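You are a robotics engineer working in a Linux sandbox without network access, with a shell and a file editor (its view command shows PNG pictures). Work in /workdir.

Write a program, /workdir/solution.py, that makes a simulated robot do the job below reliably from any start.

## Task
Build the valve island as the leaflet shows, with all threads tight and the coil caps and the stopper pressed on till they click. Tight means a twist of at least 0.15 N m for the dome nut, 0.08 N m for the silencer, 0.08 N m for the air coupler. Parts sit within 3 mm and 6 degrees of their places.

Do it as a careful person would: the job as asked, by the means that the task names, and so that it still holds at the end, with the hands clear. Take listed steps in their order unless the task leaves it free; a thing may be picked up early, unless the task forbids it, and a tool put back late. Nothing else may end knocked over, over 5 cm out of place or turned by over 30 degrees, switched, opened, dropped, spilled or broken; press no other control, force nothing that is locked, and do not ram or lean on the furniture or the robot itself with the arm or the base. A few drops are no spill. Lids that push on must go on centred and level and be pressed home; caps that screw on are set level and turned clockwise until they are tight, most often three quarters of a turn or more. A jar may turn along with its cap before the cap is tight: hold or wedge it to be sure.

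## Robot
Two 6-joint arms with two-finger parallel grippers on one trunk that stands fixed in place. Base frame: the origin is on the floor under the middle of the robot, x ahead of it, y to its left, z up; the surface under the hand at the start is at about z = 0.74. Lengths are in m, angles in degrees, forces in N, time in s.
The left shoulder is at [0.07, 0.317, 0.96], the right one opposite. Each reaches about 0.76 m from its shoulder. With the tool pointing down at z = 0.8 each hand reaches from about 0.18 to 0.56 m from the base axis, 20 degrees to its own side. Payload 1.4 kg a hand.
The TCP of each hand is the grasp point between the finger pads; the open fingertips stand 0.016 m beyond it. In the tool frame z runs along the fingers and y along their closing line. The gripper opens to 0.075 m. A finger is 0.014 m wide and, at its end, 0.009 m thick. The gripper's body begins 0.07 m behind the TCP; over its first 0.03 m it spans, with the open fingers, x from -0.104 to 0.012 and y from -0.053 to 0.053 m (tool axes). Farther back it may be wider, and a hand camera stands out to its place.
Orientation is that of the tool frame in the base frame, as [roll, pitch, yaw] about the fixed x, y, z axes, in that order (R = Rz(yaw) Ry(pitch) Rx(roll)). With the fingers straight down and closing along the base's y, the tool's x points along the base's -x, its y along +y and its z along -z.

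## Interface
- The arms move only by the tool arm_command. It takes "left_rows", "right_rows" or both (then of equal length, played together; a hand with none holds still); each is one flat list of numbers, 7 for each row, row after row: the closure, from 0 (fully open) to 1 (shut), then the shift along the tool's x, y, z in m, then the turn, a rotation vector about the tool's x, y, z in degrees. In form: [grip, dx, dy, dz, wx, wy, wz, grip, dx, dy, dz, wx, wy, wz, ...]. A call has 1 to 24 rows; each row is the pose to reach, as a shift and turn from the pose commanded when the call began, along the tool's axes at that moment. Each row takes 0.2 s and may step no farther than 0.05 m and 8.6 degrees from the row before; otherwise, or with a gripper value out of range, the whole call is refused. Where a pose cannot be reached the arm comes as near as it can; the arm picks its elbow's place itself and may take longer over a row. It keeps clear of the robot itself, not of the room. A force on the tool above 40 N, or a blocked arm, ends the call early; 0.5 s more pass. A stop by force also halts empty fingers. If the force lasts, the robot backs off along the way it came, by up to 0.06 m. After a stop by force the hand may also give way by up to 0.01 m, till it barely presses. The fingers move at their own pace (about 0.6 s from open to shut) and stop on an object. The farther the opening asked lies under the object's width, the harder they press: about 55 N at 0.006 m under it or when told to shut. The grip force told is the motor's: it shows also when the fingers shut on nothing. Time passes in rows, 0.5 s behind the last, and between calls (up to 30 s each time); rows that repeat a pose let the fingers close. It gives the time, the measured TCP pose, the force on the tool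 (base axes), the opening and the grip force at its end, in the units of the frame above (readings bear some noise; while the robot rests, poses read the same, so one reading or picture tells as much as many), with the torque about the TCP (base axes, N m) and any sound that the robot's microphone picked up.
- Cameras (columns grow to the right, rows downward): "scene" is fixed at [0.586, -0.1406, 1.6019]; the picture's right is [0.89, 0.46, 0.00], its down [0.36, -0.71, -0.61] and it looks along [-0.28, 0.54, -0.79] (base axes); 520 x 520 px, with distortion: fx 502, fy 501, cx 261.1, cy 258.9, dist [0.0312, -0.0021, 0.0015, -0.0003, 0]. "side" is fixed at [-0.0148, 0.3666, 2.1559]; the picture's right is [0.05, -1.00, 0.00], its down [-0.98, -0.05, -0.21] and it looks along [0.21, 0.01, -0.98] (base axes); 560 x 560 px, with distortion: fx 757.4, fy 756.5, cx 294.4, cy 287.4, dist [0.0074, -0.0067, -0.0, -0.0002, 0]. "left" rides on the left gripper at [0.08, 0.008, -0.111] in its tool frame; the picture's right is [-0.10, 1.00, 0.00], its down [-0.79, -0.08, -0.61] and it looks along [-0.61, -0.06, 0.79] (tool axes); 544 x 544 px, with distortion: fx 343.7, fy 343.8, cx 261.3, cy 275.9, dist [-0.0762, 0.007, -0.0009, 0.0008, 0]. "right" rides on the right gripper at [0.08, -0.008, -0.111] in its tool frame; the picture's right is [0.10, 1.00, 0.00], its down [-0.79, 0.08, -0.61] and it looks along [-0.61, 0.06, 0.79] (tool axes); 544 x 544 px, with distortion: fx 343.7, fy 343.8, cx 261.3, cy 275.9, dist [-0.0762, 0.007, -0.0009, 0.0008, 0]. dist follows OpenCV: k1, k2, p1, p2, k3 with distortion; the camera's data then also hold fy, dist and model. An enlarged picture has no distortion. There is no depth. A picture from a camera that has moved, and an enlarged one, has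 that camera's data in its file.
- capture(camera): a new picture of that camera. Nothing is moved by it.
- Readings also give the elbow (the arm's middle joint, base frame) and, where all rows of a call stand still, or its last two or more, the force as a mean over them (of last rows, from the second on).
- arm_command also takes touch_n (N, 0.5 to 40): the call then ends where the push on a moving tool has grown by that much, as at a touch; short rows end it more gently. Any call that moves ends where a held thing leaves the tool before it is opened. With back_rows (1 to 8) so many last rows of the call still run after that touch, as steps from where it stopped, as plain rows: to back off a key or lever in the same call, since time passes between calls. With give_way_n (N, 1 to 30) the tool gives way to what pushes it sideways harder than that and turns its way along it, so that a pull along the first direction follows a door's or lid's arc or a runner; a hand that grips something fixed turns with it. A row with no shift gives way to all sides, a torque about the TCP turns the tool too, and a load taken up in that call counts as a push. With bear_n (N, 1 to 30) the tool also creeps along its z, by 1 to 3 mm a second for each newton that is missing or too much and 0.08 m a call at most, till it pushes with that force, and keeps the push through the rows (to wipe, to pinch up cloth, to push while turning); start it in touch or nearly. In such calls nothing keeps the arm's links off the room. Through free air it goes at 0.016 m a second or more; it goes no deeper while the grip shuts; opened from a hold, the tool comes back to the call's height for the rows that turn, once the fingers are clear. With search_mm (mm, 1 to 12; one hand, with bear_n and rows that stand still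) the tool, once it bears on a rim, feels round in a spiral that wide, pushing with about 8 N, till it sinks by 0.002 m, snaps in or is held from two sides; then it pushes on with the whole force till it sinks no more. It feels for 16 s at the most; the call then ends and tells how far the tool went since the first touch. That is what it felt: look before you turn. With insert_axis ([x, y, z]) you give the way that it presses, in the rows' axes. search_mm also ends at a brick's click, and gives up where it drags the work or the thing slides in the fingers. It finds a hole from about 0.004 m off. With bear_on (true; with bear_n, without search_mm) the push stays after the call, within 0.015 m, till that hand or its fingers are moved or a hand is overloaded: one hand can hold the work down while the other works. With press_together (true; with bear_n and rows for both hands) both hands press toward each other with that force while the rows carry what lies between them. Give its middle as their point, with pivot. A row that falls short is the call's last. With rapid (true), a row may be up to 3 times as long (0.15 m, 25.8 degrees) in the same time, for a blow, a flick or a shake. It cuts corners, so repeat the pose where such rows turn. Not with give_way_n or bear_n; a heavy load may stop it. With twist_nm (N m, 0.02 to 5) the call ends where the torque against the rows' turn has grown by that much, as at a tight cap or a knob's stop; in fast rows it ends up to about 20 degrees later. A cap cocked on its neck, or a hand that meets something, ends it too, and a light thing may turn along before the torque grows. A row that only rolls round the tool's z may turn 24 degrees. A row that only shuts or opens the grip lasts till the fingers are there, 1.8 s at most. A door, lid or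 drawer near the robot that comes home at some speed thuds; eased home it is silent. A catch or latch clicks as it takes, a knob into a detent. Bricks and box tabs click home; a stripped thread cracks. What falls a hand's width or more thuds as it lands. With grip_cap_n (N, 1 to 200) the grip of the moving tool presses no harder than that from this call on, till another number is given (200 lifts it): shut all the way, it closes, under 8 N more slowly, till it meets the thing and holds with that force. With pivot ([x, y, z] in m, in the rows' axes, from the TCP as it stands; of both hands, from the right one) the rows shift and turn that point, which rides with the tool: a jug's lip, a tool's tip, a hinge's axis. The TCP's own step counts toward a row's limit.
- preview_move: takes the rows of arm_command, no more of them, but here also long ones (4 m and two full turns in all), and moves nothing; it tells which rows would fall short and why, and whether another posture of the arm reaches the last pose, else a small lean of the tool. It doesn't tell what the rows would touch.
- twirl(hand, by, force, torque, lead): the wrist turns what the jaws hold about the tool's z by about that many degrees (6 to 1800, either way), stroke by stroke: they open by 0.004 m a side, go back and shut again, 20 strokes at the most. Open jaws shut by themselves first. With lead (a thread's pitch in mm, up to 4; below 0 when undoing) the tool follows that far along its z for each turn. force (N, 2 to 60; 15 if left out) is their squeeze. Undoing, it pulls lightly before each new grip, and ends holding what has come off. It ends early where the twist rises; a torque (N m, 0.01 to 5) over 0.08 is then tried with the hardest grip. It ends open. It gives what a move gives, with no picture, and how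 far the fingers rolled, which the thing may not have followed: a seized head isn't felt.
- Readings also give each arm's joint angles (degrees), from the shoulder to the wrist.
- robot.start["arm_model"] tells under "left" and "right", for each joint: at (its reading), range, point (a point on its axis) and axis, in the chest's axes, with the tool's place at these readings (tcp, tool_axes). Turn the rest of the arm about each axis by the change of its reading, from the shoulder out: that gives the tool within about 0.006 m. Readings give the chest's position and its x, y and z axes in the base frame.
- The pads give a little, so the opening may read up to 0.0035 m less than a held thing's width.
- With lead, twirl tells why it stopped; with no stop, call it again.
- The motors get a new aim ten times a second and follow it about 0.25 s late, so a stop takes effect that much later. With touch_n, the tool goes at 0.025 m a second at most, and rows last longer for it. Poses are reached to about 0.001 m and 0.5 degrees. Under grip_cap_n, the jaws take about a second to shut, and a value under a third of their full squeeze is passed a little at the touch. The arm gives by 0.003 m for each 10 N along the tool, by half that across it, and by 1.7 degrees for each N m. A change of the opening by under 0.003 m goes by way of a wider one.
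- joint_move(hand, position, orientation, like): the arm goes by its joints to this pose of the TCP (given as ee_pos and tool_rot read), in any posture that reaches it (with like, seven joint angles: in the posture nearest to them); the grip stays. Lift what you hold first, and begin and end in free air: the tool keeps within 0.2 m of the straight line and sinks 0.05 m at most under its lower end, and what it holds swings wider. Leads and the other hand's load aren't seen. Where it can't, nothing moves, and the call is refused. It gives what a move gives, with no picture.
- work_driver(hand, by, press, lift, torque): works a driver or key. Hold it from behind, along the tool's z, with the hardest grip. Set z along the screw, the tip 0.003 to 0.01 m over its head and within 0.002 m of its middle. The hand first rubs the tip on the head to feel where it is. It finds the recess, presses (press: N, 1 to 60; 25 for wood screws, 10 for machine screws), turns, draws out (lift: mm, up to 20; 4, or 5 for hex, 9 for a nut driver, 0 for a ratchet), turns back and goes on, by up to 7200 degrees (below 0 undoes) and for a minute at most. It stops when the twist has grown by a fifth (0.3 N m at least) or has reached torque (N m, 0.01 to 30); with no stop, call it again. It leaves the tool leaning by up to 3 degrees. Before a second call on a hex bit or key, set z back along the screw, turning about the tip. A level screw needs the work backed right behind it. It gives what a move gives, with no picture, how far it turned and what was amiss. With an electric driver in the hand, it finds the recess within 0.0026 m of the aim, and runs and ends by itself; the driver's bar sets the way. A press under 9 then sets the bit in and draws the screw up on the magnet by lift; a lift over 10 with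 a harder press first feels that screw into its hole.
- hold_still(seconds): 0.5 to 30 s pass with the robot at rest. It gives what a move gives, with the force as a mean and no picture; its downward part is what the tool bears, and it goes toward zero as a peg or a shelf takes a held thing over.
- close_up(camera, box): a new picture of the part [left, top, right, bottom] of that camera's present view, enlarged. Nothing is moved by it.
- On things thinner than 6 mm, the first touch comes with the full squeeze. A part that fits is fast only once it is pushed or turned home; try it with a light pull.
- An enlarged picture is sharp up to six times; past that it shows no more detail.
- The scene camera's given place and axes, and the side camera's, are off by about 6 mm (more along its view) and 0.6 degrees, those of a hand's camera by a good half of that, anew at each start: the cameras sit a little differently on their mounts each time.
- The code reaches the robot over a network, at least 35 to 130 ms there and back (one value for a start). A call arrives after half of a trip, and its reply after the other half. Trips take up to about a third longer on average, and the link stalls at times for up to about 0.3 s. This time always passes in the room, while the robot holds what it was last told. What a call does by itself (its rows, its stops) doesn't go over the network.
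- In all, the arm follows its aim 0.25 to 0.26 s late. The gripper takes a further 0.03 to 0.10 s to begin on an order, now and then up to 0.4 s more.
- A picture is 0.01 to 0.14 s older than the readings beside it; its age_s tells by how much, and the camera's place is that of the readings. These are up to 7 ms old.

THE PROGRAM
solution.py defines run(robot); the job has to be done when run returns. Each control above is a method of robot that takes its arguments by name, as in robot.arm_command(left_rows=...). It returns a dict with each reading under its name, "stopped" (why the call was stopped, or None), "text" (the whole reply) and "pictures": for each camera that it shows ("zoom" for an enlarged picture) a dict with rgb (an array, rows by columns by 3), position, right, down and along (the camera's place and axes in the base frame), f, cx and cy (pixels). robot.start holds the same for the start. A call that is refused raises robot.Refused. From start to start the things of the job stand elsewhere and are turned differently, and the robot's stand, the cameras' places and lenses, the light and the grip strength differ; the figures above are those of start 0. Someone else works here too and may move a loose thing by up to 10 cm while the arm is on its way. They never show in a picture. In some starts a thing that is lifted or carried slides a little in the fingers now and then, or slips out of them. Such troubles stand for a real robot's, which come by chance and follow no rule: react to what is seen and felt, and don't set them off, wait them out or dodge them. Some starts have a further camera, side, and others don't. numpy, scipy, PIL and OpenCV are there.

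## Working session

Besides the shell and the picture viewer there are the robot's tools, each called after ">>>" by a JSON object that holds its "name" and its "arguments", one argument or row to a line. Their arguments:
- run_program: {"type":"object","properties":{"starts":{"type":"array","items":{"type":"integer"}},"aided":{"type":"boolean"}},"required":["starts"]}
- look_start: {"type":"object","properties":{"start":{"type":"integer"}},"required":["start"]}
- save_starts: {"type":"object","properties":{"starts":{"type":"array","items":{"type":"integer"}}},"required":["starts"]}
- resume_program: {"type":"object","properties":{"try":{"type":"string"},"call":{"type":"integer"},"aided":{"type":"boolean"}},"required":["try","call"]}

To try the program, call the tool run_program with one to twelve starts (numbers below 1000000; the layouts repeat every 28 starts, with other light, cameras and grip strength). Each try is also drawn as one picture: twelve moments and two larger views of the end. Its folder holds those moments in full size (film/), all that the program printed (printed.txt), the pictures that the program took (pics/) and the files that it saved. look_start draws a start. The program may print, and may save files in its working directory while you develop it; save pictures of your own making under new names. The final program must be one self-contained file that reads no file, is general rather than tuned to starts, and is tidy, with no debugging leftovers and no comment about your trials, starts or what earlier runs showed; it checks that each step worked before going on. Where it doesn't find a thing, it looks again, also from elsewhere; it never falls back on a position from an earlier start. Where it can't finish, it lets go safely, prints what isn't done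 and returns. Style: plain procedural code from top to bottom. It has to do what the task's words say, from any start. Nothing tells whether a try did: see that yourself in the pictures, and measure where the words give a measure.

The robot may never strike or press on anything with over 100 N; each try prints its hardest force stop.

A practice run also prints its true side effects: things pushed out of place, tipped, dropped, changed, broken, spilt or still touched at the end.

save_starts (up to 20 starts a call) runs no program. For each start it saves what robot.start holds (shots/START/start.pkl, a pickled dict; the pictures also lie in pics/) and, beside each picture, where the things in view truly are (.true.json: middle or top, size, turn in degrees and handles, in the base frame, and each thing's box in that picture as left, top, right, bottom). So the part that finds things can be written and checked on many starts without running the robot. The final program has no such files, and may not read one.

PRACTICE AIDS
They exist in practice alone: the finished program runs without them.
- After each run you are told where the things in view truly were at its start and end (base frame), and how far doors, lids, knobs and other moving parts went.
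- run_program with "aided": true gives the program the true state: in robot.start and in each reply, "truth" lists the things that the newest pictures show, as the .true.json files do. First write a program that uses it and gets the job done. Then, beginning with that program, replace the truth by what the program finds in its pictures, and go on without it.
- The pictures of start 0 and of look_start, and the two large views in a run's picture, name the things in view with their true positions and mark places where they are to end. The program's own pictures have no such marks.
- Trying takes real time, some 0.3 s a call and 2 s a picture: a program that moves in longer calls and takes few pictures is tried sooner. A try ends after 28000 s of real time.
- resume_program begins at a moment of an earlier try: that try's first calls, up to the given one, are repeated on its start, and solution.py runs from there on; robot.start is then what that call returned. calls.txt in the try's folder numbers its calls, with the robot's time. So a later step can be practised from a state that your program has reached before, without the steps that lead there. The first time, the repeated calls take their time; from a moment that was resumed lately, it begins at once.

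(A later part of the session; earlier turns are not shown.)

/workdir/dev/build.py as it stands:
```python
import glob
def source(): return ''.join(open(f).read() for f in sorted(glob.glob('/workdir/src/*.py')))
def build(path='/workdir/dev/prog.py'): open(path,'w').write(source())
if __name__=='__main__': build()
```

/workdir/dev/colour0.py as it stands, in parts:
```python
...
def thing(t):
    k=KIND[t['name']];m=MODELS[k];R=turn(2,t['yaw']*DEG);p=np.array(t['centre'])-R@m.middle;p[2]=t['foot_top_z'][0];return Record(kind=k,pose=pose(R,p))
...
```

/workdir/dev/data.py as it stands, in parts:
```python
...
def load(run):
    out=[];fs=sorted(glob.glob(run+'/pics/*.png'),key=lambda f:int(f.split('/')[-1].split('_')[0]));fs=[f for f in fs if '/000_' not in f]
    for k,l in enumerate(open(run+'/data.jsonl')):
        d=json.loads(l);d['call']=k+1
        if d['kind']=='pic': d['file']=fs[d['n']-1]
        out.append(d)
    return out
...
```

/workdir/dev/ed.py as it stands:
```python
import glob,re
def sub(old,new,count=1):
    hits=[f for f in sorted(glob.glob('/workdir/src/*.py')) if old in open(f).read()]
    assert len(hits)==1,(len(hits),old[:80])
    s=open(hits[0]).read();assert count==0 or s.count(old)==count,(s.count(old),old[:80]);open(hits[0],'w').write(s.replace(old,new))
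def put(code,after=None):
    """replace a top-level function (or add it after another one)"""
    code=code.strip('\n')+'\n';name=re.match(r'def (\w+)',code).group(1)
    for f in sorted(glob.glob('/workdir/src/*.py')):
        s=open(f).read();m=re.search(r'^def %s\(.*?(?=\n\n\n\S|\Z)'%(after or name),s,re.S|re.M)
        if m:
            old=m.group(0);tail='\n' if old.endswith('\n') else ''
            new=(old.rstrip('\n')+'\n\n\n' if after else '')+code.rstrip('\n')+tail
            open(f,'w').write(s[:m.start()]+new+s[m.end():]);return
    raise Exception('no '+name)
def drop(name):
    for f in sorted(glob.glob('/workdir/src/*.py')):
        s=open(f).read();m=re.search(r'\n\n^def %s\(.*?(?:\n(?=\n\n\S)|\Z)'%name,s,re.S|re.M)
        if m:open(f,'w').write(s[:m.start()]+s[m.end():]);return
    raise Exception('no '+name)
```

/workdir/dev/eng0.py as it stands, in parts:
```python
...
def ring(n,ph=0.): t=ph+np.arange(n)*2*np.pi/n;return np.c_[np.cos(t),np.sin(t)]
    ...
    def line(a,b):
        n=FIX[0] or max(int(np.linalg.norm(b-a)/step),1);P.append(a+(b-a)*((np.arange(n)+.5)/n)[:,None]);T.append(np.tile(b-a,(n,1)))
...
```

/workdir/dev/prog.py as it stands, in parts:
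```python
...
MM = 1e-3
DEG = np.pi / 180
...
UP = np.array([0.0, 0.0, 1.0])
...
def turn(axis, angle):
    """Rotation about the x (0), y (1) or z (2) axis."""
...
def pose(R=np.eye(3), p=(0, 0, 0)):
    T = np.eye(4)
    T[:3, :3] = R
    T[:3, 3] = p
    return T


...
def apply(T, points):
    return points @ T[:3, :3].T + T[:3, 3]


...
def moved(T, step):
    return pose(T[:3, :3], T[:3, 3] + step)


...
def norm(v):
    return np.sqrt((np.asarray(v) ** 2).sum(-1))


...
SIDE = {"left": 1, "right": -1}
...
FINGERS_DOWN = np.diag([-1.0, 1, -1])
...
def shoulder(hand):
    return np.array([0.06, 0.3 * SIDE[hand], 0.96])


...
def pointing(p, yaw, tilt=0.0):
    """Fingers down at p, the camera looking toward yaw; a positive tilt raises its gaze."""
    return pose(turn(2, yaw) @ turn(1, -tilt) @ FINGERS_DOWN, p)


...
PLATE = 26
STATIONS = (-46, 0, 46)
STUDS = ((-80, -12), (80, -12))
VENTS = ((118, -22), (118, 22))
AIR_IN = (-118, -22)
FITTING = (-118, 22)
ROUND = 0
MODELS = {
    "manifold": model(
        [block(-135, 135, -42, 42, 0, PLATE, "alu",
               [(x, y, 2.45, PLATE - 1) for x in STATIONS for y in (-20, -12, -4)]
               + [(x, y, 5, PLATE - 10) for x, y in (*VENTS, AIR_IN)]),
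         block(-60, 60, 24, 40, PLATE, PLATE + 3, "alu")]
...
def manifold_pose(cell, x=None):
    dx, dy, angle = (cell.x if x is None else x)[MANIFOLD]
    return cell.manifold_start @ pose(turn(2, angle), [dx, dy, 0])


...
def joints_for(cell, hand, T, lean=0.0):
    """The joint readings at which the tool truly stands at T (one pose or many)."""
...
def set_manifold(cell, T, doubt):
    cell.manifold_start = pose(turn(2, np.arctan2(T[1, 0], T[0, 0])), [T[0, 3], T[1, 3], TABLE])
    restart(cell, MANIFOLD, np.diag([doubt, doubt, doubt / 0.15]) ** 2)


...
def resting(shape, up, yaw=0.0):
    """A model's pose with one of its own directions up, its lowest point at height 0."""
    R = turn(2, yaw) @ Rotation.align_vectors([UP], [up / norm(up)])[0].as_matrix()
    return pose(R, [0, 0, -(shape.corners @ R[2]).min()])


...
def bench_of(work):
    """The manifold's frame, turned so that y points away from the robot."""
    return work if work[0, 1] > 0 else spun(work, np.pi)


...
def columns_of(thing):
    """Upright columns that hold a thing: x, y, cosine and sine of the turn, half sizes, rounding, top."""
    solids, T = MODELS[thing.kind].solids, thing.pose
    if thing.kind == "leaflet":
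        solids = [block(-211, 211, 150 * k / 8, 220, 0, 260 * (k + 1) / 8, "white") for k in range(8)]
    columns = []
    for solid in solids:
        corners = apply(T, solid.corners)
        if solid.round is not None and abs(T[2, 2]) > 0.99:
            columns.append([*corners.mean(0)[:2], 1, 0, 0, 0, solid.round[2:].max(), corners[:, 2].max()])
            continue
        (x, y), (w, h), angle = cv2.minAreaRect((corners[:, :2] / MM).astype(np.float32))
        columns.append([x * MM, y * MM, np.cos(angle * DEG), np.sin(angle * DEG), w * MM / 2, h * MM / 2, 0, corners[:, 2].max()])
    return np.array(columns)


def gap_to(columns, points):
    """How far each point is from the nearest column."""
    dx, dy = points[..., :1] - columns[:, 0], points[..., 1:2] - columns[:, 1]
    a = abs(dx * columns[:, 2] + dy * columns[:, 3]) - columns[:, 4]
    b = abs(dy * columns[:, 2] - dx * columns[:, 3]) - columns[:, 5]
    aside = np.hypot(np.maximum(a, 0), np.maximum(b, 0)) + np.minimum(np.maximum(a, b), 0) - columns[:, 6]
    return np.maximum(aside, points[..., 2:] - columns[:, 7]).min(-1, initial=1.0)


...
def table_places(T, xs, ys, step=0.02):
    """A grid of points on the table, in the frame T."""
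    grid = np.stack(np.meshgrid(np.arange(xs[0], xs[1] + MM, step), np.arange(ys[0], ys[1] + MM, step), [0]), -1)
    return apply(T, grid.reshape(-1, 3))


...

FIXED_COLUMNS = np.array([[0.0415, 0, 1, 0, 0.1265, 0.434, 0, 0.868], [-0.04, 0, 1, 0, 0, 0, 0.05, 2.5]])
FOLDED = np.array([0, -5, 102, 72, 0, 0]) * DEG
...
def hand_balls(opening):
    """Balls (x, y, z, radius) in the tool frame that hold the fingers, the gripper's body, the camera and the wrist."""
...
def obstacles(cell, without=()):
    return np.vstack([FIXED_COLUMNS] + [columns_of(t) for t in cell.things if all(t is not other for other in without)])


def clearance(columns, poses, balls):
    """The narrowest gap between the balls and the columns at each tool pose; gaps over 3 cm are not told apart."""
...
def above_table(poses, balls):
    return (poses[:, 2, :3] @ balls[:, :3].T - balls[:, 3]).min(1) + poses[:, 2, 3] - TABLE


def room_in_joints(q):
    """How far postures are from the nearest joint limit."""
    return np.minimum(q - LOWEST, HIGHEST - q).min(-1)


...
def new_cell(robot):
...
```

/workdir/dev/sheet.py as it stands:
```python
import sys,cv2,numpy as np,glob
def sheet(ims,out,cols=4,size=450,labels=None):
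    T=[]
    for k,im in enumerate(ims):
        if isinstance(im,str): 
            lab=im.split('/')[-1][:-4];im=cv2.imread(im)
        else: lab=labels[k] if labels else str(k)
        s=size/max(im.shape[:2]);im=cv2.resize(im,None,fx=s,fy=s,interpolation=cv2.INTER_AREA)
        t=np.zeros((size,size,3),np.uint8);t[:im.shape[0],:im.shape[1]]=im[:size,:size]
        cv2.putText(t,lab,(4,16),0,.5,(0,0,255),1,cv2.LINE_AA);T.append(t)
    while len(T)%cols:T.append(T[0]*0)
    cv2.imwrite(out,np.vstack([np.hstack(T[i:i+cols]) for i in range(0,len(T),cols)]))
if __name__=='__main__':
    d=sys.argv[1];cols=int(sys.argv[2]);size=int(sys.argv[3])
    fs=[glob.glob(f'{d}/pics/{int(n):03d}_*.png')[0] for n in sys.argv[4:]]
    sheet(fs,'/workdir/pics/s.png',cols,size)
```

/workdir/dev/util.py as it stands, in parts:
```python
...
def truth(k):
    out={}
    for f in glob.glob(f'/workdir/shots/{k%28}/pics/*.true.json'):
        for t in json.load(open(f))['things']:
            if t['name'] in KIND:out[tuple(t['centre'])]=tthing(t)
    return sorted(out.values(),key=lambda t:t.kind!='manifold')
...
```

View /workdir/start0/pics/000_scene.png

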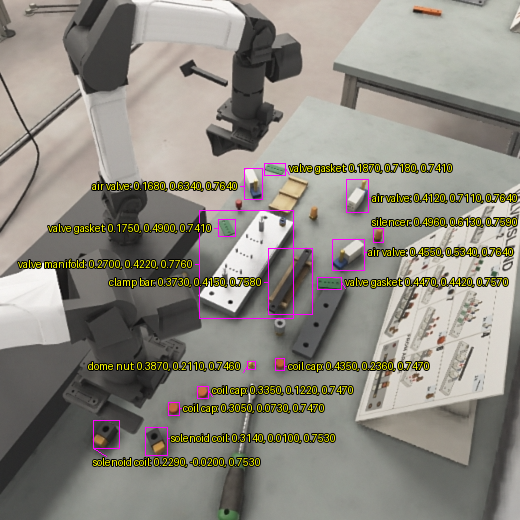

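```bash
cd /workdir; cat > src/j_grasps.py <<'EOF'


# ---------------------------------------------------------------- choosing grasps

TIP = 16 * MM
HOVER = 35 * MM
THREADED = ("nut", "silencer", "coupler")
TILTS = np.array([-35, -25, -12, 0, 12, 25, 35, 45]) * DEG


def site(point, line, width, floor, force=30, cost=0.0):
    """Where a part is gripped: the point, the closing line's angle about z, the width, the tips' lowest height."""
    return Record(point=np.array(point) * MM, line=line * DEG, width=width * MM, floor=floor * MM, force=force, cost=cost)


SITES = {
    "gasket": [site((0, 0, 1.5), 90, 48, 0, 20), site((0, 0, 1.5), 0, 24, 0, 20, 1.0)],
    "valve": [site((0, 3, 21), 0, 22, 10)],
    "bar": [site((0, 0, 4), 90, 16, 1, 40)],
    "nut": [site((0, 0, 5.5), 90, 10, 2)],
    "coil": [site((0, 0, 18), 0, 22, 9)],
    "cap": [site((0, 0, 7), 0, 18, 2.5)],
    "silencer": [site((0, 0, 11), 90, 17, 7.5), site((0, 0, 25), 0, 15, 17, cost=1.0)],
    "coupler": [site((0, 0, 31), 0, 21.8, 20)],
    "stopper": [site((0, 0, 19), 0, 15, 12.5)],
}
TILT_COST = {"gasket": 4, "valve": 1, "bar": 3, "nut": 6, "coil": 1, "cap": 2, "silencer": 6, "coupler": 6, "stopper": 2}
TIP_CORNERS = np.array([[x, 0, TIP] for x in (-6 * MM, 6 * MM)])


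def grasp_at(place, tilt, flip=0):
    """The tool's pose in the part's frame, for a site and a tilt about the closing line."""
    R = pointing(np.zeros(3), place.line + (flip - 0.5) * np.pi, tilt)[:3, :3]
    G = pose(R, place.point - R[:, 2] * 7 * MM)
    return moved(G, UP * max(place.floor - apply(G, TIP_CORNERS)[:, 2].min(), 0))


def copies(repeats):
    """The turns about z under which a part stays the same."""
    return np.array([pose(turn(2, angle)) for angle in np.arange(repeats or 24) * 2 * np.pi / (repeats or 24)])


def pose_costs(cell, hand, poses, opening, columns):
    """How awkward each tool pose is, along with the way down to it; infinite where it cannot be had."""
    shape, poses = poses.shape[:-2], poses.reshape(-1, 4, 4)
    q = joints_for(cell, hand, poses)
    room = np.minimum(room_in_joints(q), room_in_joints(joints_for(cell, hand, poses + pose(np.zeros((3, 3)), UP * HOVER) * [[1], [1], [1], [0]])))
    good = np.flatnonzero((room > 2 * DEG) & (q[:, 0] * SIDE[hand] > -75 * DEG))
    balls = hand_balls(opening)
    gaps = np.minimum(clearance(columns, poses[good], balls), above_table(poses[good], balls[balls[:, 2] < -0.02]) - 4 * MM)
    costs = np.full(len(poses), np.inf)
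    costs[good] = (np.where(gaps > -1.5 * MM, 3 * np.exp(-gaps / (3 * MM)), np.inf) + 3 * np.exp(-room[good] / (8 * DEG))
                   + 0.15 * q[good, 5] ** 2)
    return costs.reshape(shape)


def plan_grasp(cell, thing, goals, hands=SIDE):
    """The best hand and grasp to take a part from where it is to one of some poses, or None."""
    starts = thing.pose @ copies(MODELS[thing.kind].symmetry)
    columns = obstacles(cell, [thing])
    best = Record(cost=np.inf)
    for hand, place in itertools.product([hand for hand in hands if cell.arms[hand].calibrated], SITES[thing.kind]):
        flips = (0, 1) if MODELS[thing.kind].symmetry == 1 else (0,)
        tilts = np.tile(TILTS, len(flips))
        grasps = np.array([grasp_at(place, tilt, flip) for flip in flips for tilt in TILTS])
        picks = starts @ grasps[:, None]
        there = pose_costs(cell, hand, picks, place.width + 10 * MM, columns)
        there += 0.3 * norm(joints_for(cell, hand, picks) - cell.arms[hand].q)
        back = pose_costs(cell, hand, goals @ grasps[:, None], place.width + 5 * MM, columns)
        if thing.kind in THREADED and len(goals) == 24:
            back = np.mean([np.roll(back, k, 1) for k in range(5)], 0)
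        costs = there.min(1) + back.min(1) + place.cost + TILT_COST[thing.kind] * abs(tilts)
        k = costs.argmin()
        if costs[k] < best.cost:
            best = Record(cost=costs[k], hand=hand, thing=thing, site=place, grasp=grasps[k], tilt=tilts[k],
                          start=starts[there[k].argmin()], goal=back[k].argmin())
    return best if best.cost < np.inf else None
EOF
cat > src/l_job.py <<'EOF'


# ---------------------------------------------------------------- the leaflet

def step(kind, places, height, entry):
    """Parts of one kind: their poses on the manifold, and how far above them they meet their pins, studs or holes."""
    return [Record(kind=kind, pose=pose(p=np.array([x, y, height]) * MM), entry=entry * MM) for x, y in places]


STEPS = [step("gasket", [(x, -12) for x in STATIONS], PLATE, 11),
         step("valve", [(x, -12) for x in STATIONS], PLATE + 3, 8),
         step("bar", [(0, -12)], 59.5, 12.5),
         step("nut", STUDS, 67.5, 4.5),
         step("coil", [(x, 25) for x in STATIONS], 41, 36),
         step("cap", [(x, 25) for x in STATIONS], 67, 10),
         step("silencer", VENTS, PLATE - 6, 6),
         step("coupler", [AIR_IN], PLATE - 6, 6),
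         step("stopper", [FITTING], PLATE + 3, 11)]


def seat_poses(seat):
    """All poses, in the manifold's frame, in which a part may go on its seat."""
    return seat.pose @ copies(ROUND if seat.kind in THREADED else MODELS[seat.kind].symmetry)
EOF
cat > dev/plan1.py <<'EOF'
from util import *
def fake_cell(k):
    st=pickle.load(open(f'/workdir/shots/{k}/start.pkl','rb'));cell=new_cell(Record(start=st))
    tr=truth(k);tr[0].seat=np.eye(4);cell.things=tr;set_manifold(cell,tr[0].pose,1*MM);cell.bench=bench_of(tr[0].pose)
    cell.things.append(Record(kind='leaflet',pose=cell.bench@pose(p=[0,.3,0]),seat=None))
    for h,a in cell.arms.items():a.calibrated=True;a.q=FOLDED.copy()
    return cell
if __name__=='__main__':
  for k in range(28):
    cell=fake_cell(k);s='';t0=time.time();M=cell.things[0].pose
    for st in STEPS:
        for seat in st:
            c=[t for t in cell.things if t.kind==seat.kind and t.seat is None]
            if not c:
                t=Record(kind=seat.kind,pose=M@pose(p=[0,.1,0]),seat=None,fake=1);cell.things.append(t);c=[t]
            ps=[p for p in (plan_grasp(cell,t,M@seat_poses(seat)) for t in c) if p]
            if ps:p=min(ps,key=lambda p:p.cost);t=p.thing;s+=' %s%s%d/%.0f'%(seat.kind[:2].upper() if 0 else seat.kind[:2],p.hand[0].upper(),round(p.tilt/DEG),p.cost) if (p.cost>4 or p.tilt) and not hasattr(t,'fake') else ' .'
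            else:t=c[0];s+=' %s--(%.2f,%.2f)'%(seat.kind[:2],*t.pose[:2,3]) if not hasattr(t,'fake') else ' ?'
            t.seat=seat.pose;t.pose=M@seat.pose
    print(k,'(%.2f %.2f %.0f)'%(*M[:2,3],np.arctan2(M[1,0],M[0,0])/DEG),s,flush=True)
EOF
time OMP_NUM_THREADS=1 python dev/plan1.py
```

```text
0 (0.27 0.42 -91)  . gaL0/4 gaL0/6 vaL25/2 vaL-12/2 va--(0.46,0.55) . . . . . co--(0.20,0.15) . . . siL0/4 . . .
1 (0.46 -0.04 -96)  gaL0/4 gaL12/5 gaL45/9 va--(0.39,0.19) va--(0.58,0.09) va--(0.58,0.17) baR12/4 . nu--(0.71,0.12) coR25/2 coR12/2 co--(0.61,-0.44) caR25/3 caR12/2 caR12/2 . . . .
2 (0.25 0.29 -92)  gaL0/4 gaL25/7 ga--(0.16,0.34) . va--(0.49,0.44) va--(0.37,0.45) . . nuL0/4 co--(0.24,0.08) co--(0.24,0.01) co--(0.17,0.08) . . caL-12/3 . . . .
3 (0.41 -0.21 -87)  . gaL35/8 gaL45/10 vaL45/2 va--(0.64,-0.02) va--(0.60,0.12) ba--(0.67,-0.17) . . . coR45/3 co--(0.50,-0.42) . . caR35/3 . . . .
4 (0.47 -0.05 81)  gaL35/7 gaL25/6 gaL45/9 va--(0.58,0.20) va--(0.73,0.14) va--(0.37,0.19) baL45/7 . nuR25/5 coR12/2 coR12/2 coR12/2 . caR12/3 ca--(0.74,-0.16) . . . .
5 (0.43 0.07 -135)  gaL0/5 gaL0/5 gaL35/7 vaL25/2 va--(0.72,0.38) va--(0.69,0.21) baR12/5 nuL12/4 nuR-12/6 coL0/5 co--(0.32,-0.22) co--(0.16,-0.19) caL12/2 . caL12/3 . . . .
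6 (0.41 0.03 -133)  gaL12/5 gaL25/7 ga--(0.71,0.20) va--(0.76,0.14) va--(0.63,0.08) va--(0.70,-0.01) baR12/3 . . coL12/1 coR-12/3 co--(0.16,-0.12) caR25/3 . caR-12/3 . . . .
7 (0.36 0.41 -87)  gaL12/5 gaL35/8 ga--(0.54,0.76) . va--(0.50,0.66) va--(0.54,0.58) . . . . coL12/2 co--(0.27,0.46) . . . . . . .
8 (0.41 -0.20 -90)  gaR0/4 gaR25/6 gaR35/7 vaR25/2 va--(0.52,0.15) va--(0.65,0.09) . . . . coR12/1 . . . . . . . .
9 (0.47 0.07 -89)  . gaL35/7 ga--(0.73,0.19) . va--(0.40,0.42) va--(0.72,0.10) baL12/4 nuL25/5 nu--(0.74,-0.09) coR45/5 co--(0.44,-0.21) co--(0.51,-0.20) caR35/3 caR25/3 caR25/3 . . . .
10 (0.40 -0.07 -47)  gaL0/6 gaR-12/7 ga--(0.17,0.04) . . va--(0.51,0.25) ba--(0.67,-0.13) . nuL35/6 coL35/3 co--(0.53,-0.22) co--(0.61,-0.36) . caR35/3 caR45/4 . . . .
11 (0.45 -0.08 -46)  gaL12/4 gaL25/6 gaR45/9 . vaR12/1 va--(0.41,0.34) baR0/4 . nu--(0.74,-0.31) coR25/2 co--(0.70,-0.23) co--(0.62,-0.29) caR12/2 caR25/3 caR25/3 . . . .
12 (0.30 -0.20 -90)  gaL12/5 gaR-12/10 ga--(0.59,-0.12) vaR12/2 vaL-12/5 va--(0.52,-0.02) . . . coR-12/1 co--(0.59,-0.41) co--(0.22,-0.27) . . . . . . .
13 (0.41 -0.05 -51)  . gaL-12/6 ga--(0.15,0.26) . . va--(0.60,0.22) baL25/4 nuR45/7 nuR45/9 coL45/6 co--(0.72,-0.12) co--(0.70,0.13) caR12/3 caR25/3 caR35/3 . . . .
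14 (0.47 -0.05 -97)  gaL0/4 gaR0/4 gaR12/5 vaL25/2 vaL45/2 vaL25/4 baL35/5 nuR25/5 nu--(0.73,-0.00) coR25/2 coR12/3 co--(0.57,-0.26) caR25/3 caR12/2 caR12/2 . . . .
15 (0.34 0.33 -77)  gaL0/4 gaL12/5 gaL25/6 . vaL12/1 va--(0.63,0.41) ba--(0.61,0.60) . . coL12/1 . co--(0.57,0.05) . caL12/2 caL35/4 . . . .
16 (0.35 0.35 -90)  . gaL25/6 gaL35/9 . va--(0.38,0.74) va--(0.47,0.55) ba--(0.61,0.23) . nuL35/10 . co--(0.37,0.15) co--(0.25,0.31) . . caL12/2 . . . .
17 (0.43 0.07 -45)  gaL0/5 gaL0/5 gaL0/7 . . . . . nuR35/6 . coR25/2 coL25/5 . caR35/4 ca--(0.73,0.19) . . . .
18 (0.32 0.41 -90)  . gaL0/4 ga--(0.64,0.59) vaL12/4 va--(0.23,0.52) va--(0.52,0.59) . . . . . co--(0.24,0.01) . . caL-12/2 . . . .
19 (0.47 -0.06 -89)  gaR0/5 gaL25/6 gaL25/7 vaL25/2 vaL25/1 va--(0.60,0.07) ba--(0.73,-0.12) nuR12/4 nuR35/7 coR25/2 coR12/2 coR12/2 caR25/3 caR12/2 caR12/2 . . . .
20 (0.30 0.35 -90)  gaL12/5 gaL0/5 ga--(0.22,0.37) . vaL-12/2 vaL-25/3 . . . . coL12/2 co--(0.23,0.10) . . caL-25/4 . . . .
21 (0.41 -0.18 -88)  . gaR35/7 gaL45/8 vaL35/2 va--(0.71,-0.11) va--(0.58,0.20) ba--(0.47,-0.16) . nuR45/8 . coR12/1 coR45/6 . . caR25/3 . . . .
22 (0.48 -0.07 -87)  gaL12/5 gaL25/6 gaL35/8 vaL25/2 va--(0.63,0.28) va--(0.73,-0.07) ba--(0.61,0.07) nuL12/4 nuR12/4 coR25/2 coR12/1 coR12/1 caR25/3 caR12/2 caR25/3 . . . .
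23 (0.41 -0.05 -47)  gaL0/4 gaL0/6 gaR25/6 . . va--(0.52,0.21) ba--(0.17,0.08) . nuR0/4 coR25/2 co--(0.60,-0.23) co--(0.66,-0.19) caR12/2 caR12/2 caR35/4 . . . .
24 (0.36 0.36 -89)  . gaL0/4 gaL12/6 . vaL45/4 va--(0.66,0.43) . . . . . coL-12/4 . . caL12/2 . . . .
25 (0.48 0.06 -84)  . gaL12/5 gaL25/6 vaL25/2 vaL12/1 va--(0.67,0.34) ba--(0.67,0.18) nuL25/5 nuR25/6 coR35/2 coR35/2 co--(0.53,-0.16) caR35/3 caR25/3 caR25/3 ? . . .
26 (0.46 0.10 -135)  gaL35/8 ga--(0.70,0.24) ga--(0.71,0.38) vaL35/4 va--(0.74,0.14) va--(0.78,0.34) baL12/4 nuL25/6 . coL12/3 . . caL12/3 caR25/3 caL-12/3 . . . .
27 (0.35 0.40 -90)  gaL25/6 gaL35/8 ga--(0.61,0.69) . . va--(0.32,0.81) baL12/4 . . . co--(0.28,0.22) co--(0.48,0.02) . . . . . . .
real	0m18.188s
user	0m17.833s
sys	0m0.120s
```

```bash
cd /workdir; cat > dev/t.py <<'EOF'
from util import *
for k in range(28):
    tr=truth(k);s=''
    for t in tr[1:]:
        d=min(norm((t.centre-shoulder(h))[:2]) for h in SIDE)
        if d>.65 or t.centre[0]<.2 and abs(t.centre[1])<.46:
            h=min(SIDE,key=lambda h:norm((t.centre-shoulder(h))[:2]));v=t.centre-shoulder(h);a=(np.arctan2(t.pose[1,0],t.pose[0,0])-np.arctan2(v[1],v[0]))/DEG
            s+=' %s d%.2f (%.3f %.2f) a%.0f;'%(t.kind,d,*t.centre[:2],(a+180)%360-180)
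    print(k,len(tr),s)
EOF
OMP_NUM_THREADS=1 python dev/t.py; ls runs; python - <<'EOF'
import pickle
for k in (0,5,26):
    s=pickle.load(open(f'/workdir/shots/{k}/start.pkl','rb'));print(s['chest position'],s['arm_model']['left']['joints'][0] if 'joints' in s['arm_model']['left'] else str(s['arm_model']['left'])[:200])
EOF
```

```text
0 16  coil d0.20 (0.199 0.15) a141;
1 16  nut d0.67 (0.706 0.12) a149;
2 16  gasket d0.11 (0.164 0.34) a152; coil d0.25 (0.178 0.09) a26;
3 16  valve d0.65 (0.644 -0.01) a-40;
4 16  gasket d0.65 (0.673 0.07) a94; valve d0.68 (0.721 0.15) a50; cap d0.69 (0.739 -0.16) a102;
5 16  valve d0.66 (0.718 0.37) a146; coil d0.15 (0.169 -0.20) a-166;
6 16  gasket d0.66 (0.709 0.20) a46; valve d0.71 (0.750 0.13) a162; coil d0.20 (0.154 -0.13) a84; valve d0.70 (0.696 -0.02) a128; cap d0.14 (0.197 -0.27) a-156;
7 16  gasket d0.66 (0.540 0.76) a101;
8 16 
9 16  gasket d0.68 (0.733 0.19) a-79; valve d0.70 (0.732 0.09) a-108; nut d0.71 (0.739 -0.09) a-138;
10 16  gasket d0.28 (0.173 0.04) a-117; cap d0.65 (0.691 -0.14) a-66;
11 16  nut d0.68 (0.740 -0.31) a99;
12 16 
13 16  coil d0.68 (0.713 -0.12) a8; coil d0.66 (0.700 0.14) a45; gasket d0.10 (0.155 0.26) a-36; nut d0.66 (0.718 -0.28) a-88;
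14 16  nut d0.73 (0.727 -0.00) a-90;
15 16 
16 16 
17 16  cap d0.68 (0.728 0.19) a-92;
18 16 
19 16  bar d0.70 (0.734 -0.12) a-125;
20 16 
21 16  valve d0.67 (0.708 -0.12) a152;
22 16  valve d0.71 (0.726 -0.06) a21;
23 16  bar d0.25 (0.168 0.08) a-152;
24 16 
25 16 
26 16  valve d0.69 (0.733 0.14) a129; valve d0.74 (0.795 0.33) a-123; gasket d0.66 (0.714 0.38) a-47;
27 16  gasket d0.67 (0.606 0.69) a158;
003_start0
004_start16
004_start18
004_start20
004_start7
005_start16
005_start19
005_start3
006_start16
007_start16
008_start16
009_start16
010_start16
010_start9
011_start0
011_start1
011_start10
011_start12
011_start17
011_start18
011_start2
011_start21
011_start27
011_start4
011_start5
011_start8Traceback (most recent call last):
  File "<stdin>", line 3, in <module>
KeyError: 'arm_model'
```

```bash
cd /workdir; cat > src/j_grasps.py <<'EOF'


# ---------------------------------------------------------------- choosing grasps
#
# A part goes to its seat in one grasp where that suits both ends. Otherwise it is taken
# in any way that works, and set down upright on a free spot from which a good grasp is open.

TIP = 16 * MM
HOVER = 35 * MM
THREADED = ("nut", "silencer", "coupler")
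TIP_CORNERS = np.array([[x, y, TIP] for x in (-6 * MM, 6 * MM) for y in (-0.5, 0.5)])
RELAY_COST = 3.5


def site(point, line, width, floor, force=30, cost=0.0):
    """Where a part is gripped: the point, the closing line's angle about z, the width, the tips' lowest height."""
    return Record(point=np.array(point) * MM, line=line * DEG, width=width * MM, floor=floor * MM, force=force, cost=cost)


SITES = {
    "gasket": [site((0, 0, 1.5), 90, 48, 0, 20), site((0, 0, 1.5), 0, 24, 0, 20, 1.0)],
    "valve": [site((0, 3, 21), 0, 22, 10)],
    "bar": [site((0, 0, 4), 90, 16, 1, 40)],
    "nut": [site((0, 0, 5.5), 90, 10, 2)],
    "coil": [site((0, 0, 18), 0, 22, 9)],
    "cap": [site((0, 0, 7), 0, 18, 2.5)],
    "silencer": [site((0, 0, 11), 90, 17, 7.5), site((0, 0, 25), 0, 15, 17, cost=1.0)],
    "coupler": [site((0, 0, 31), 0, 21.8, 20)],
    "stopper": [site((0, 0, 19), 0, 15, 12.5)],
}
SPARE_SITES = {
    "gasket": [site((0, y, 1.5), 0, 24, 0, 20, 0.5) for y in (-16, 16)],
    "valve": [site((0, y, 23), 0, 22, 12, 50, 1.0) for y in (-16, 17)] + [site((0, 37, 40), line, 8.7, 33, 50, 2.5) for line in range(0, 180, 30)],
    "bar": [site((x, 0, 4), 90, 16, 1, 55, abs(x) / 30) for x in (-50, -25, 25, 50)],
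    "coil": [site((0, 6, 18), 90, 36, 9, cost=0.5), site((0, 18, 15), 0, 18.8, 7, cost=1.5)],
}
TILT_COST = {"gasket": 4, "valve": 1, "bar": 3, "nut": 6, "coil": 1, "cap": 2, "silencer": 6, "coupler": 6, "stopper": 2}


def grasp_at(place, flip, tilt, lean=0.0, skew=0.0):
    """The tool's pose in the part's frame: tilted about the closing line, and leaning or skewed away from square."""
    R = turn(2, place.line + (flip - 0.5) * np.pi + skew) @ turn(0, lean) @ turn(1, -tilt) @ FINGERS_DOWN
    G = pose(R, place.point - R[:, 2] * (7 + 7 * abs(tilt)) * MM)
    lowest = apply(G, TIP_CORNERS * [1, place.width + 8 * MM, 1])[:, 2].min()
    return moved(G, UP * max(place.floor - lowest, 0))


def grasps_for(kind, rough):
    """The ways to hold a part; the rough ones serve only to move it on the table."""
    flips = (0, 1) if MODELS[kind].symmetry == 1 else (0,)
    tilts = [-38, -30, -22, -12, 0, 12, 25, 35, 44, 51, 57, 63] if rough else [-22, -12, 0, 12, 25, 35]
    twists = [(lean, skew) for lean in (0, -12, 12, -24, 24) for skew in (0, -14, 14, -26, 26)] if rough else [(0, 0)]
    grasps = []
    for place, flip, tilt in itertools.product(SITES[kind] + SPARE_SITES.get(kind, []) * rough, flips, np.array(tilts) * DEG):
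        square = grasp_at(place, flip, tilt)
        for lean, skew in np.array(twists) * DEG:
            if (skew == 0 or MODELS[kind].symmetry in (1, 2)) and (lean == 0 or kind != "gasket") and abs(lean) * place.width < 10 * MM:
                cost = place.cost + (1.5 if rough else TILT_COST[kind]) * abs(tilt) + 14 * abs(lean) + 9 * abs(skew)
                grasps.append(Record(site=place, held=square, taken=grasp_at(place, flip, tilt, lean, skew), cost=cost,
                                     opening=place.width + (abs(lean) + abs(skew)) * 22 * MM))
    return grasps


GRASPS = {(kind, rough): grasps_for(kind, rough) for kind in SITES for rough in (False, True)}


def copies(repeats):
    """The turns about z under which a part stays the same."""
    return np.array([pose(turn(2, angle)) for angle in np.arange(repeats or 24) * 2 * np.pi / (repeats or 24)])


def backed_off(poses, distance):
    """Tool poses drawn back from a part: straight up, or along the fingers where they point down toward the robot."""
    back = -poses[..., :3, 2]
    near = (poses[..., 0, 3] < 0.21) & (abs(poses[..., 1, 3]) < 0.48) & (back[..., 0] > 0)
    poses = poses.copy()
    poses[..., :3, 3] += distance * np.where(near[..., None], back, UP)
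    return poses


def pose_costs(cell, hand, poses, opening, columns):
    """How awkward each tool pose is, along with the way to it; infinite where it cannot be had."""
    balls, hovers = hand_balls(opening), backed_off(poses, HOVER)
    q = joints_for(cell, hand, poses)
    room = np.minimum(room_in_joints(q), room_in_joints(joints_for(cell, hand, hovers)))
    good = np.flatnonzero((room > 0) & (q[:, 0] * SIDE[hand] > -80 * DEG) & (above_table(poses, balls * [1, 1, 1, 0]) > -3 * MM))
    gaps = np.minimum(clearance(columns, poses[good], balls), above_table(poses[good], balls[balls[:, 2] < -0.015]) + 2 * MM)
    gaps = np.minimum(gaps, clearance(FIXED_COLUMNS, hovers[good], balls))
    costs = np.full(len(poses), np.inf)
    costs[good] = (np.where(gaps > -1.5 * MM, 3 * np.exp(-gaps / (3 * MM)), np.inf) + 3 * np.exp(-room[good] / (8 * DEG))
                   + 0.15 * q[good, 5] ** 2)
    return costs


def grasp_costs(cell, hand, grasps, poses, margin, columns, taking=False):
    """The cost of the hand's pose for each grasp (rows) with the part at each pose (columns)."""
    tools = poses @ np.array([grasp.taken if taking else grasp.held for grasp in grasps])[:, None]
    openings = np.round([(grasp.opening if taking else grasp.site.width) / (2 * MM) for grasp in grasps]) * 2 * MM
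    costs = np.empty(tools.shape[:2])
    for opening in np.unique(openings):
        some = openings == opening
        costs[some] = pose_costs(cell, hand, tools[some].reshape(-1, 4, 4), opening + 2 * margin, columns).reshape(some.sum(), -1)
    return costs


def seating_costs(cell, hand, seat, columns):
    """The cost of each good grasp at a seat, and the part's best pose there in the manifold's frame."""
    grasps = GRASPS[seat.kind, False]
    poses = seat.pose @ copies(ROUND if seat.kind in THREADED else MODELS[seat.kind].symmetry)
    costs = grasp_costs(cell, hand, grasps, manifold_pose(cell) @ poses, 2.5 * MM, columns)
    if seat.kind in THREADED:
        costs = np.mean([np.roll(costs, k, 1) for k in range(5)], 0)
    return costs.min(1) + [grasp.cost for grasp in grasps], poses[costs.argmin(1)]


def taking_costs(cell, hand, thing, grasps, columns):
    """The cost of each grasp where a part now is, and which of its like poses that refers to."""
    poses = thing.pose @ copies(MODELS[thing.kind].symmetry)
    costs = grasp_costs(cell, hand, grasps, poses, 5 * MM, columns, True)
    costs += 0.3 * norm(joints_for(cell, hand, poses @ np.array([grasp.taken for grasp in grasps])[:, None]) - cell.arms[hand].q)
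    return costs.min(1), poses[costs.argmin(1)]


def working_hands(cell):
    return [hand for hand, arm in cell.arms.items() if arm.calibrated]


def plan_direct(cell, thing, seat):
    """The best single grasp from a part's place to its seat."""
    columns, grasps = obstacles(cell, [thing]), GRASPS[thing.kind, False]
    plans = []
    for hand in working_hands(cell):
        there, starts = taking_costs(cell, hand, thing, grasps, columns)
        back, goals = seating_costs(cell, hand, seat, columns)
        k = (there + back).argmin()
        plans.append(Record(cost=there[k] + back[k], hand=hand, thing=thing, grasp=grasps[k], start=starts[k], seat=goals[k], spot=None))
    return min(plans, key=lambda plan: plan.cost)


def free_spots(cell, thing, columns):
    """A few places on the table, well apart, with room round them and within easy reach."""
    places = table_places(cell.bench, (-0.42, 0.42), (-0.08, 0.24), 0.015)
    reach = np.array([norm((places - shoulder(hand))[:, :2]) for hand in working_hands(cell)])
    merits = np.minimum(gap_to(columns, places + [0, 0, 2 * MM]), 0.08) - 0.25 * abs(reach - 0.38).min(0)
    merits += 0.015 * (reach.max(0) < 0.5) - (places[:, 0] < 0.25)
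    spots = []
    for k in np.argsort(-merits)[:500]:
        if len(spots) < 9 and all(norm(places[k] - spot) > 0.07 for spot in spots):
            spots.append(places[k])
    return spots


def body_balls(kind):
    """Points all over a part's outline, as balls without size."""
    solids = MODELS[kind].solids
    points = [np.linspace(a, b, int(norm(b - a) / (8 * MM)) + 2)[1:] for s in solids for ring in (s.a, s.b)
              for a, b in zip(ring[::1 + len(ring) // 8], np.roll(ring[::1 + len(ring) // 8], 1, 0))]
    return np.c_[np.vstack(points), np.zeros(sum(map(len, points)))]


def plan_relay(cell, thing, seat):
    """The best way to set a part down on a spot from which it can go to its seat."""
    columns, kind = obstacles(cell, [thing]), thing.kind
    good, rough = GRASPS[kind, False], GRASPS[kind, True]
    spots = free_spots(cell, thing, columns)
    attitudes = [np.eye(4)] + [resting(MODELS[kind], thing.pose[2, :3])] * int(thing.pose[2, 2] < 0.7)
    poses = np.array([pose(turn(2, yaw), spot) @ T for T in attitudes for spot in spots for yaw in np.arange(12) * 30 * DEG])
    onward = np.min([(grasp_costs(cell, hand, good, poses[:12 * len(spots)], 5 * MM, columns)
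                      + seating_costs(cell, hand, seat, columns)[0][:, None]).min(0) for hand in working_hands(cell)], 0)
    repeats = MODELS[kind].symmetry or 12
    onward = np.tile(onward.reshape(-1, repeats, 12 // repeats).min(1), repeats).ravel()
    onward = np.r_[np.minimum(onward, 30), np.full(len(poses) - len(onward), 40)]
    gaps = clearance(columns, poses, body_balls(kind))
    onward += np.where(gaps > 8 * MM, 3 * np.exp(-gaps / (8 * MM)), np.inf)
    best = Record(cost=np.inf)
    for hand in working_hands(cell):
        there, starts = taking_costs(cell, hand, thing, rough, columns)
        there += [grasp.cost for grasp in rough]
        order = [k for k in np.argsort(there) if there[k] < np.inf]
        order = list({id(rough[k].held): k for k in order[::-1]}.values())
        for k in sorted(order, key=lambda k: there[k])[:14]:
            costs = there[k] + grasp_costs(cell, hand, [rough[k]], poses, 4 * MM, columns)[0] + onward
            costs += 2 * norm(poses[:, :3, 3] - thing.pose[:3, 3]) + RELAY_COST
            if costs.min() < best.cost:
                best = Record(cost=costs.min(), hand=hand, thing=thing, grasp=rough[k], start=starts[k], seat=None, spot=poses[costs.argmin()])
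    return best


def plan_move(cell, things, seat):
    """The cheapest next move that brings one of some like parts to a seat or nearer to it, or None."""
    best = min((plan_direct(cell, thing, seat) for thing in things), key=lambda plan: plan.cost)
    if best.cost > RELAY_COST + 2:
        best = min([best] + [plan_relay(cell, thing, seat) for thing in things], key=lambda plan: plan.cost)
    return best if best.cost < np.inf else None
EOF
cat > dev/t.py <<'EOF'
from ed import *
sub('FIXED_COLUMNS = np.array([[0.0415, 0, 1, 0, 0.1265, 0.434, 0, 0.868], [-0.04, 0, 1, 0, 0, 0, 0.05, 2.5]])','FIXED_COLUMNS = np.array([[0.0415, 0, 1, 0, 0.1265, 0.434, 0, 0.868, 0.795], [-0.04, 0, 1, 0, 0, 0, 0.05, 2.5, 0]])')
sub('half sizes, rounding, top."""','half sizes, rounding, top, bottom."""')
sub('solid.round[2:].max(), corners[:, 2].max()])','solid.round[2:].max(), corners[:, 2].max(), 0])')
sub('h * MM / 2, 0, corners[:, 2].max()])','h * MM / 2, 0, corners[:, 2].max(), 0])')
sub('return np.maximum(aside, points[..., 2:] - columns[:, 7]).min(-1, initial=1.0)','beyond = np.maximum(points[..., 2:] - columns[:, 7], columns[:, 8] - points[..., 2:])\n    return np.maximum(aside, beyond).min(-1, initial=1.0)')
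drop('seat_poses')
EOF
cd /workdir; OMP_NUM_THREADS=1 python dev/t.py
cat > dev/plan1.py <<'EOF'
from util import *
def fake_cell(k):
    st=pickle.load(open(f'/workdir/shots/{k}/start.pkl','rb'));cell=new_cell(Record(start=st))
    tr=truth(k);tr[0].seat=np.eye(4);cell.things=tr;set_manifold(cell,tr[0].pose,1*MM);cell.bench=bench_of(tr[0].pose)
    cell.things.append(Record(kind='leaflet',pose=cell.bench@pose(p=[0,.3,0]),seat=None))
    for h,a in cell.arms.items():a.calibrated=True;a.q=FOLDED.copy()
    return cell
def one(k):
    cell=fake_cell(k);s='';t0=time.time();M=cell.things[0].pose;n=0
    for st in STEPS:
        for seat in st:
            c=[t for t in cell.things if t.kind==seat.kind and t.seat is None]
            if not c:
                t=Record(kind=seat.kind,pose=M@seat.pose,seat=seat.pose);c=min(seating_costs(cell,h,seat,obstacles(cell))[0].min() for h in SIDE);cell.things.append(t)
                if c>3:s+=' (%s%.0f)'%(seat.kind[:2],c)
                continue
            for i in range(3):
                p=plan_move(cell,c,seat)
                if p is None:t=c[0];s+=' %s--(%.2f,%.2f)'%(seat.kind[:2],*t.pose[:2,3]);break
                t=p.thing
                if p.cost>(8 if p.spot is None else 16):s+=' %s%s%s%.0f'%(seat.kind[:2],'' if p.spot is None else '>',p.hand[0].upper(),p.cost)
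                if p.spot is None:break
                t.pose=p.spot;n+=1
            t.seat=seat.pose;t.pose=M@seat.pose
    return '%d %d relays %.0fs'%(k,n,time.time()-t0)+s
if __name__=='__main__':
    from multiprocessing import Pool
    for r in Pool(2).imap(one,[int(a) for a in sys.argv[1:]] or range(28)):print(r,flush=True)
EOF
time OMP_NUM_THREADS=1 python dev/plan1.py 2>&1 | tail -40
```

```text
0 2 relays 2s
1 6 relays 4s
2 5 relays 5s ga--(0.16,0.34)
3 6 relays 3s ba>R16
4 6 relays 4s (si4)
5 3 relays 2s
6 4 relays 3s co--(0.16,-0.12)
7 4 relays 2s
8 2 relays 3s
9 5 relays 3s nu--(0.74,-0.09)
10 5 relays 4s gaR8
11 5 relays 3s
12 4 relays 3s gaR10
13 5 relays 3s va--(0.60,0.22) co--(0.70,0.13)
14 2 relays 1s nu--(0.73,-0.00)
15 2 relays 2s ba--(0.61,0.60)
16 5 relays 4s gaL9 nuL8
17 1 relays 1s ca>L19 (si4) (si4)
18 3 relays 3s ga--(0.64,0.59)
19 2 relays 2s ba>R17
20 1 relays 1s ga--(0.22,0.37)
21 4 relays 3s ba--(0.47,-0.16)
22 3 relays 2s
23 4 relays 3s
24 2 relays 2s
25 3 relays 2s
26 4 relays 3s
27 4 relays 3s gaL8
real	0m39.453s
user	1m15.869s
sys	0m0.150s
```

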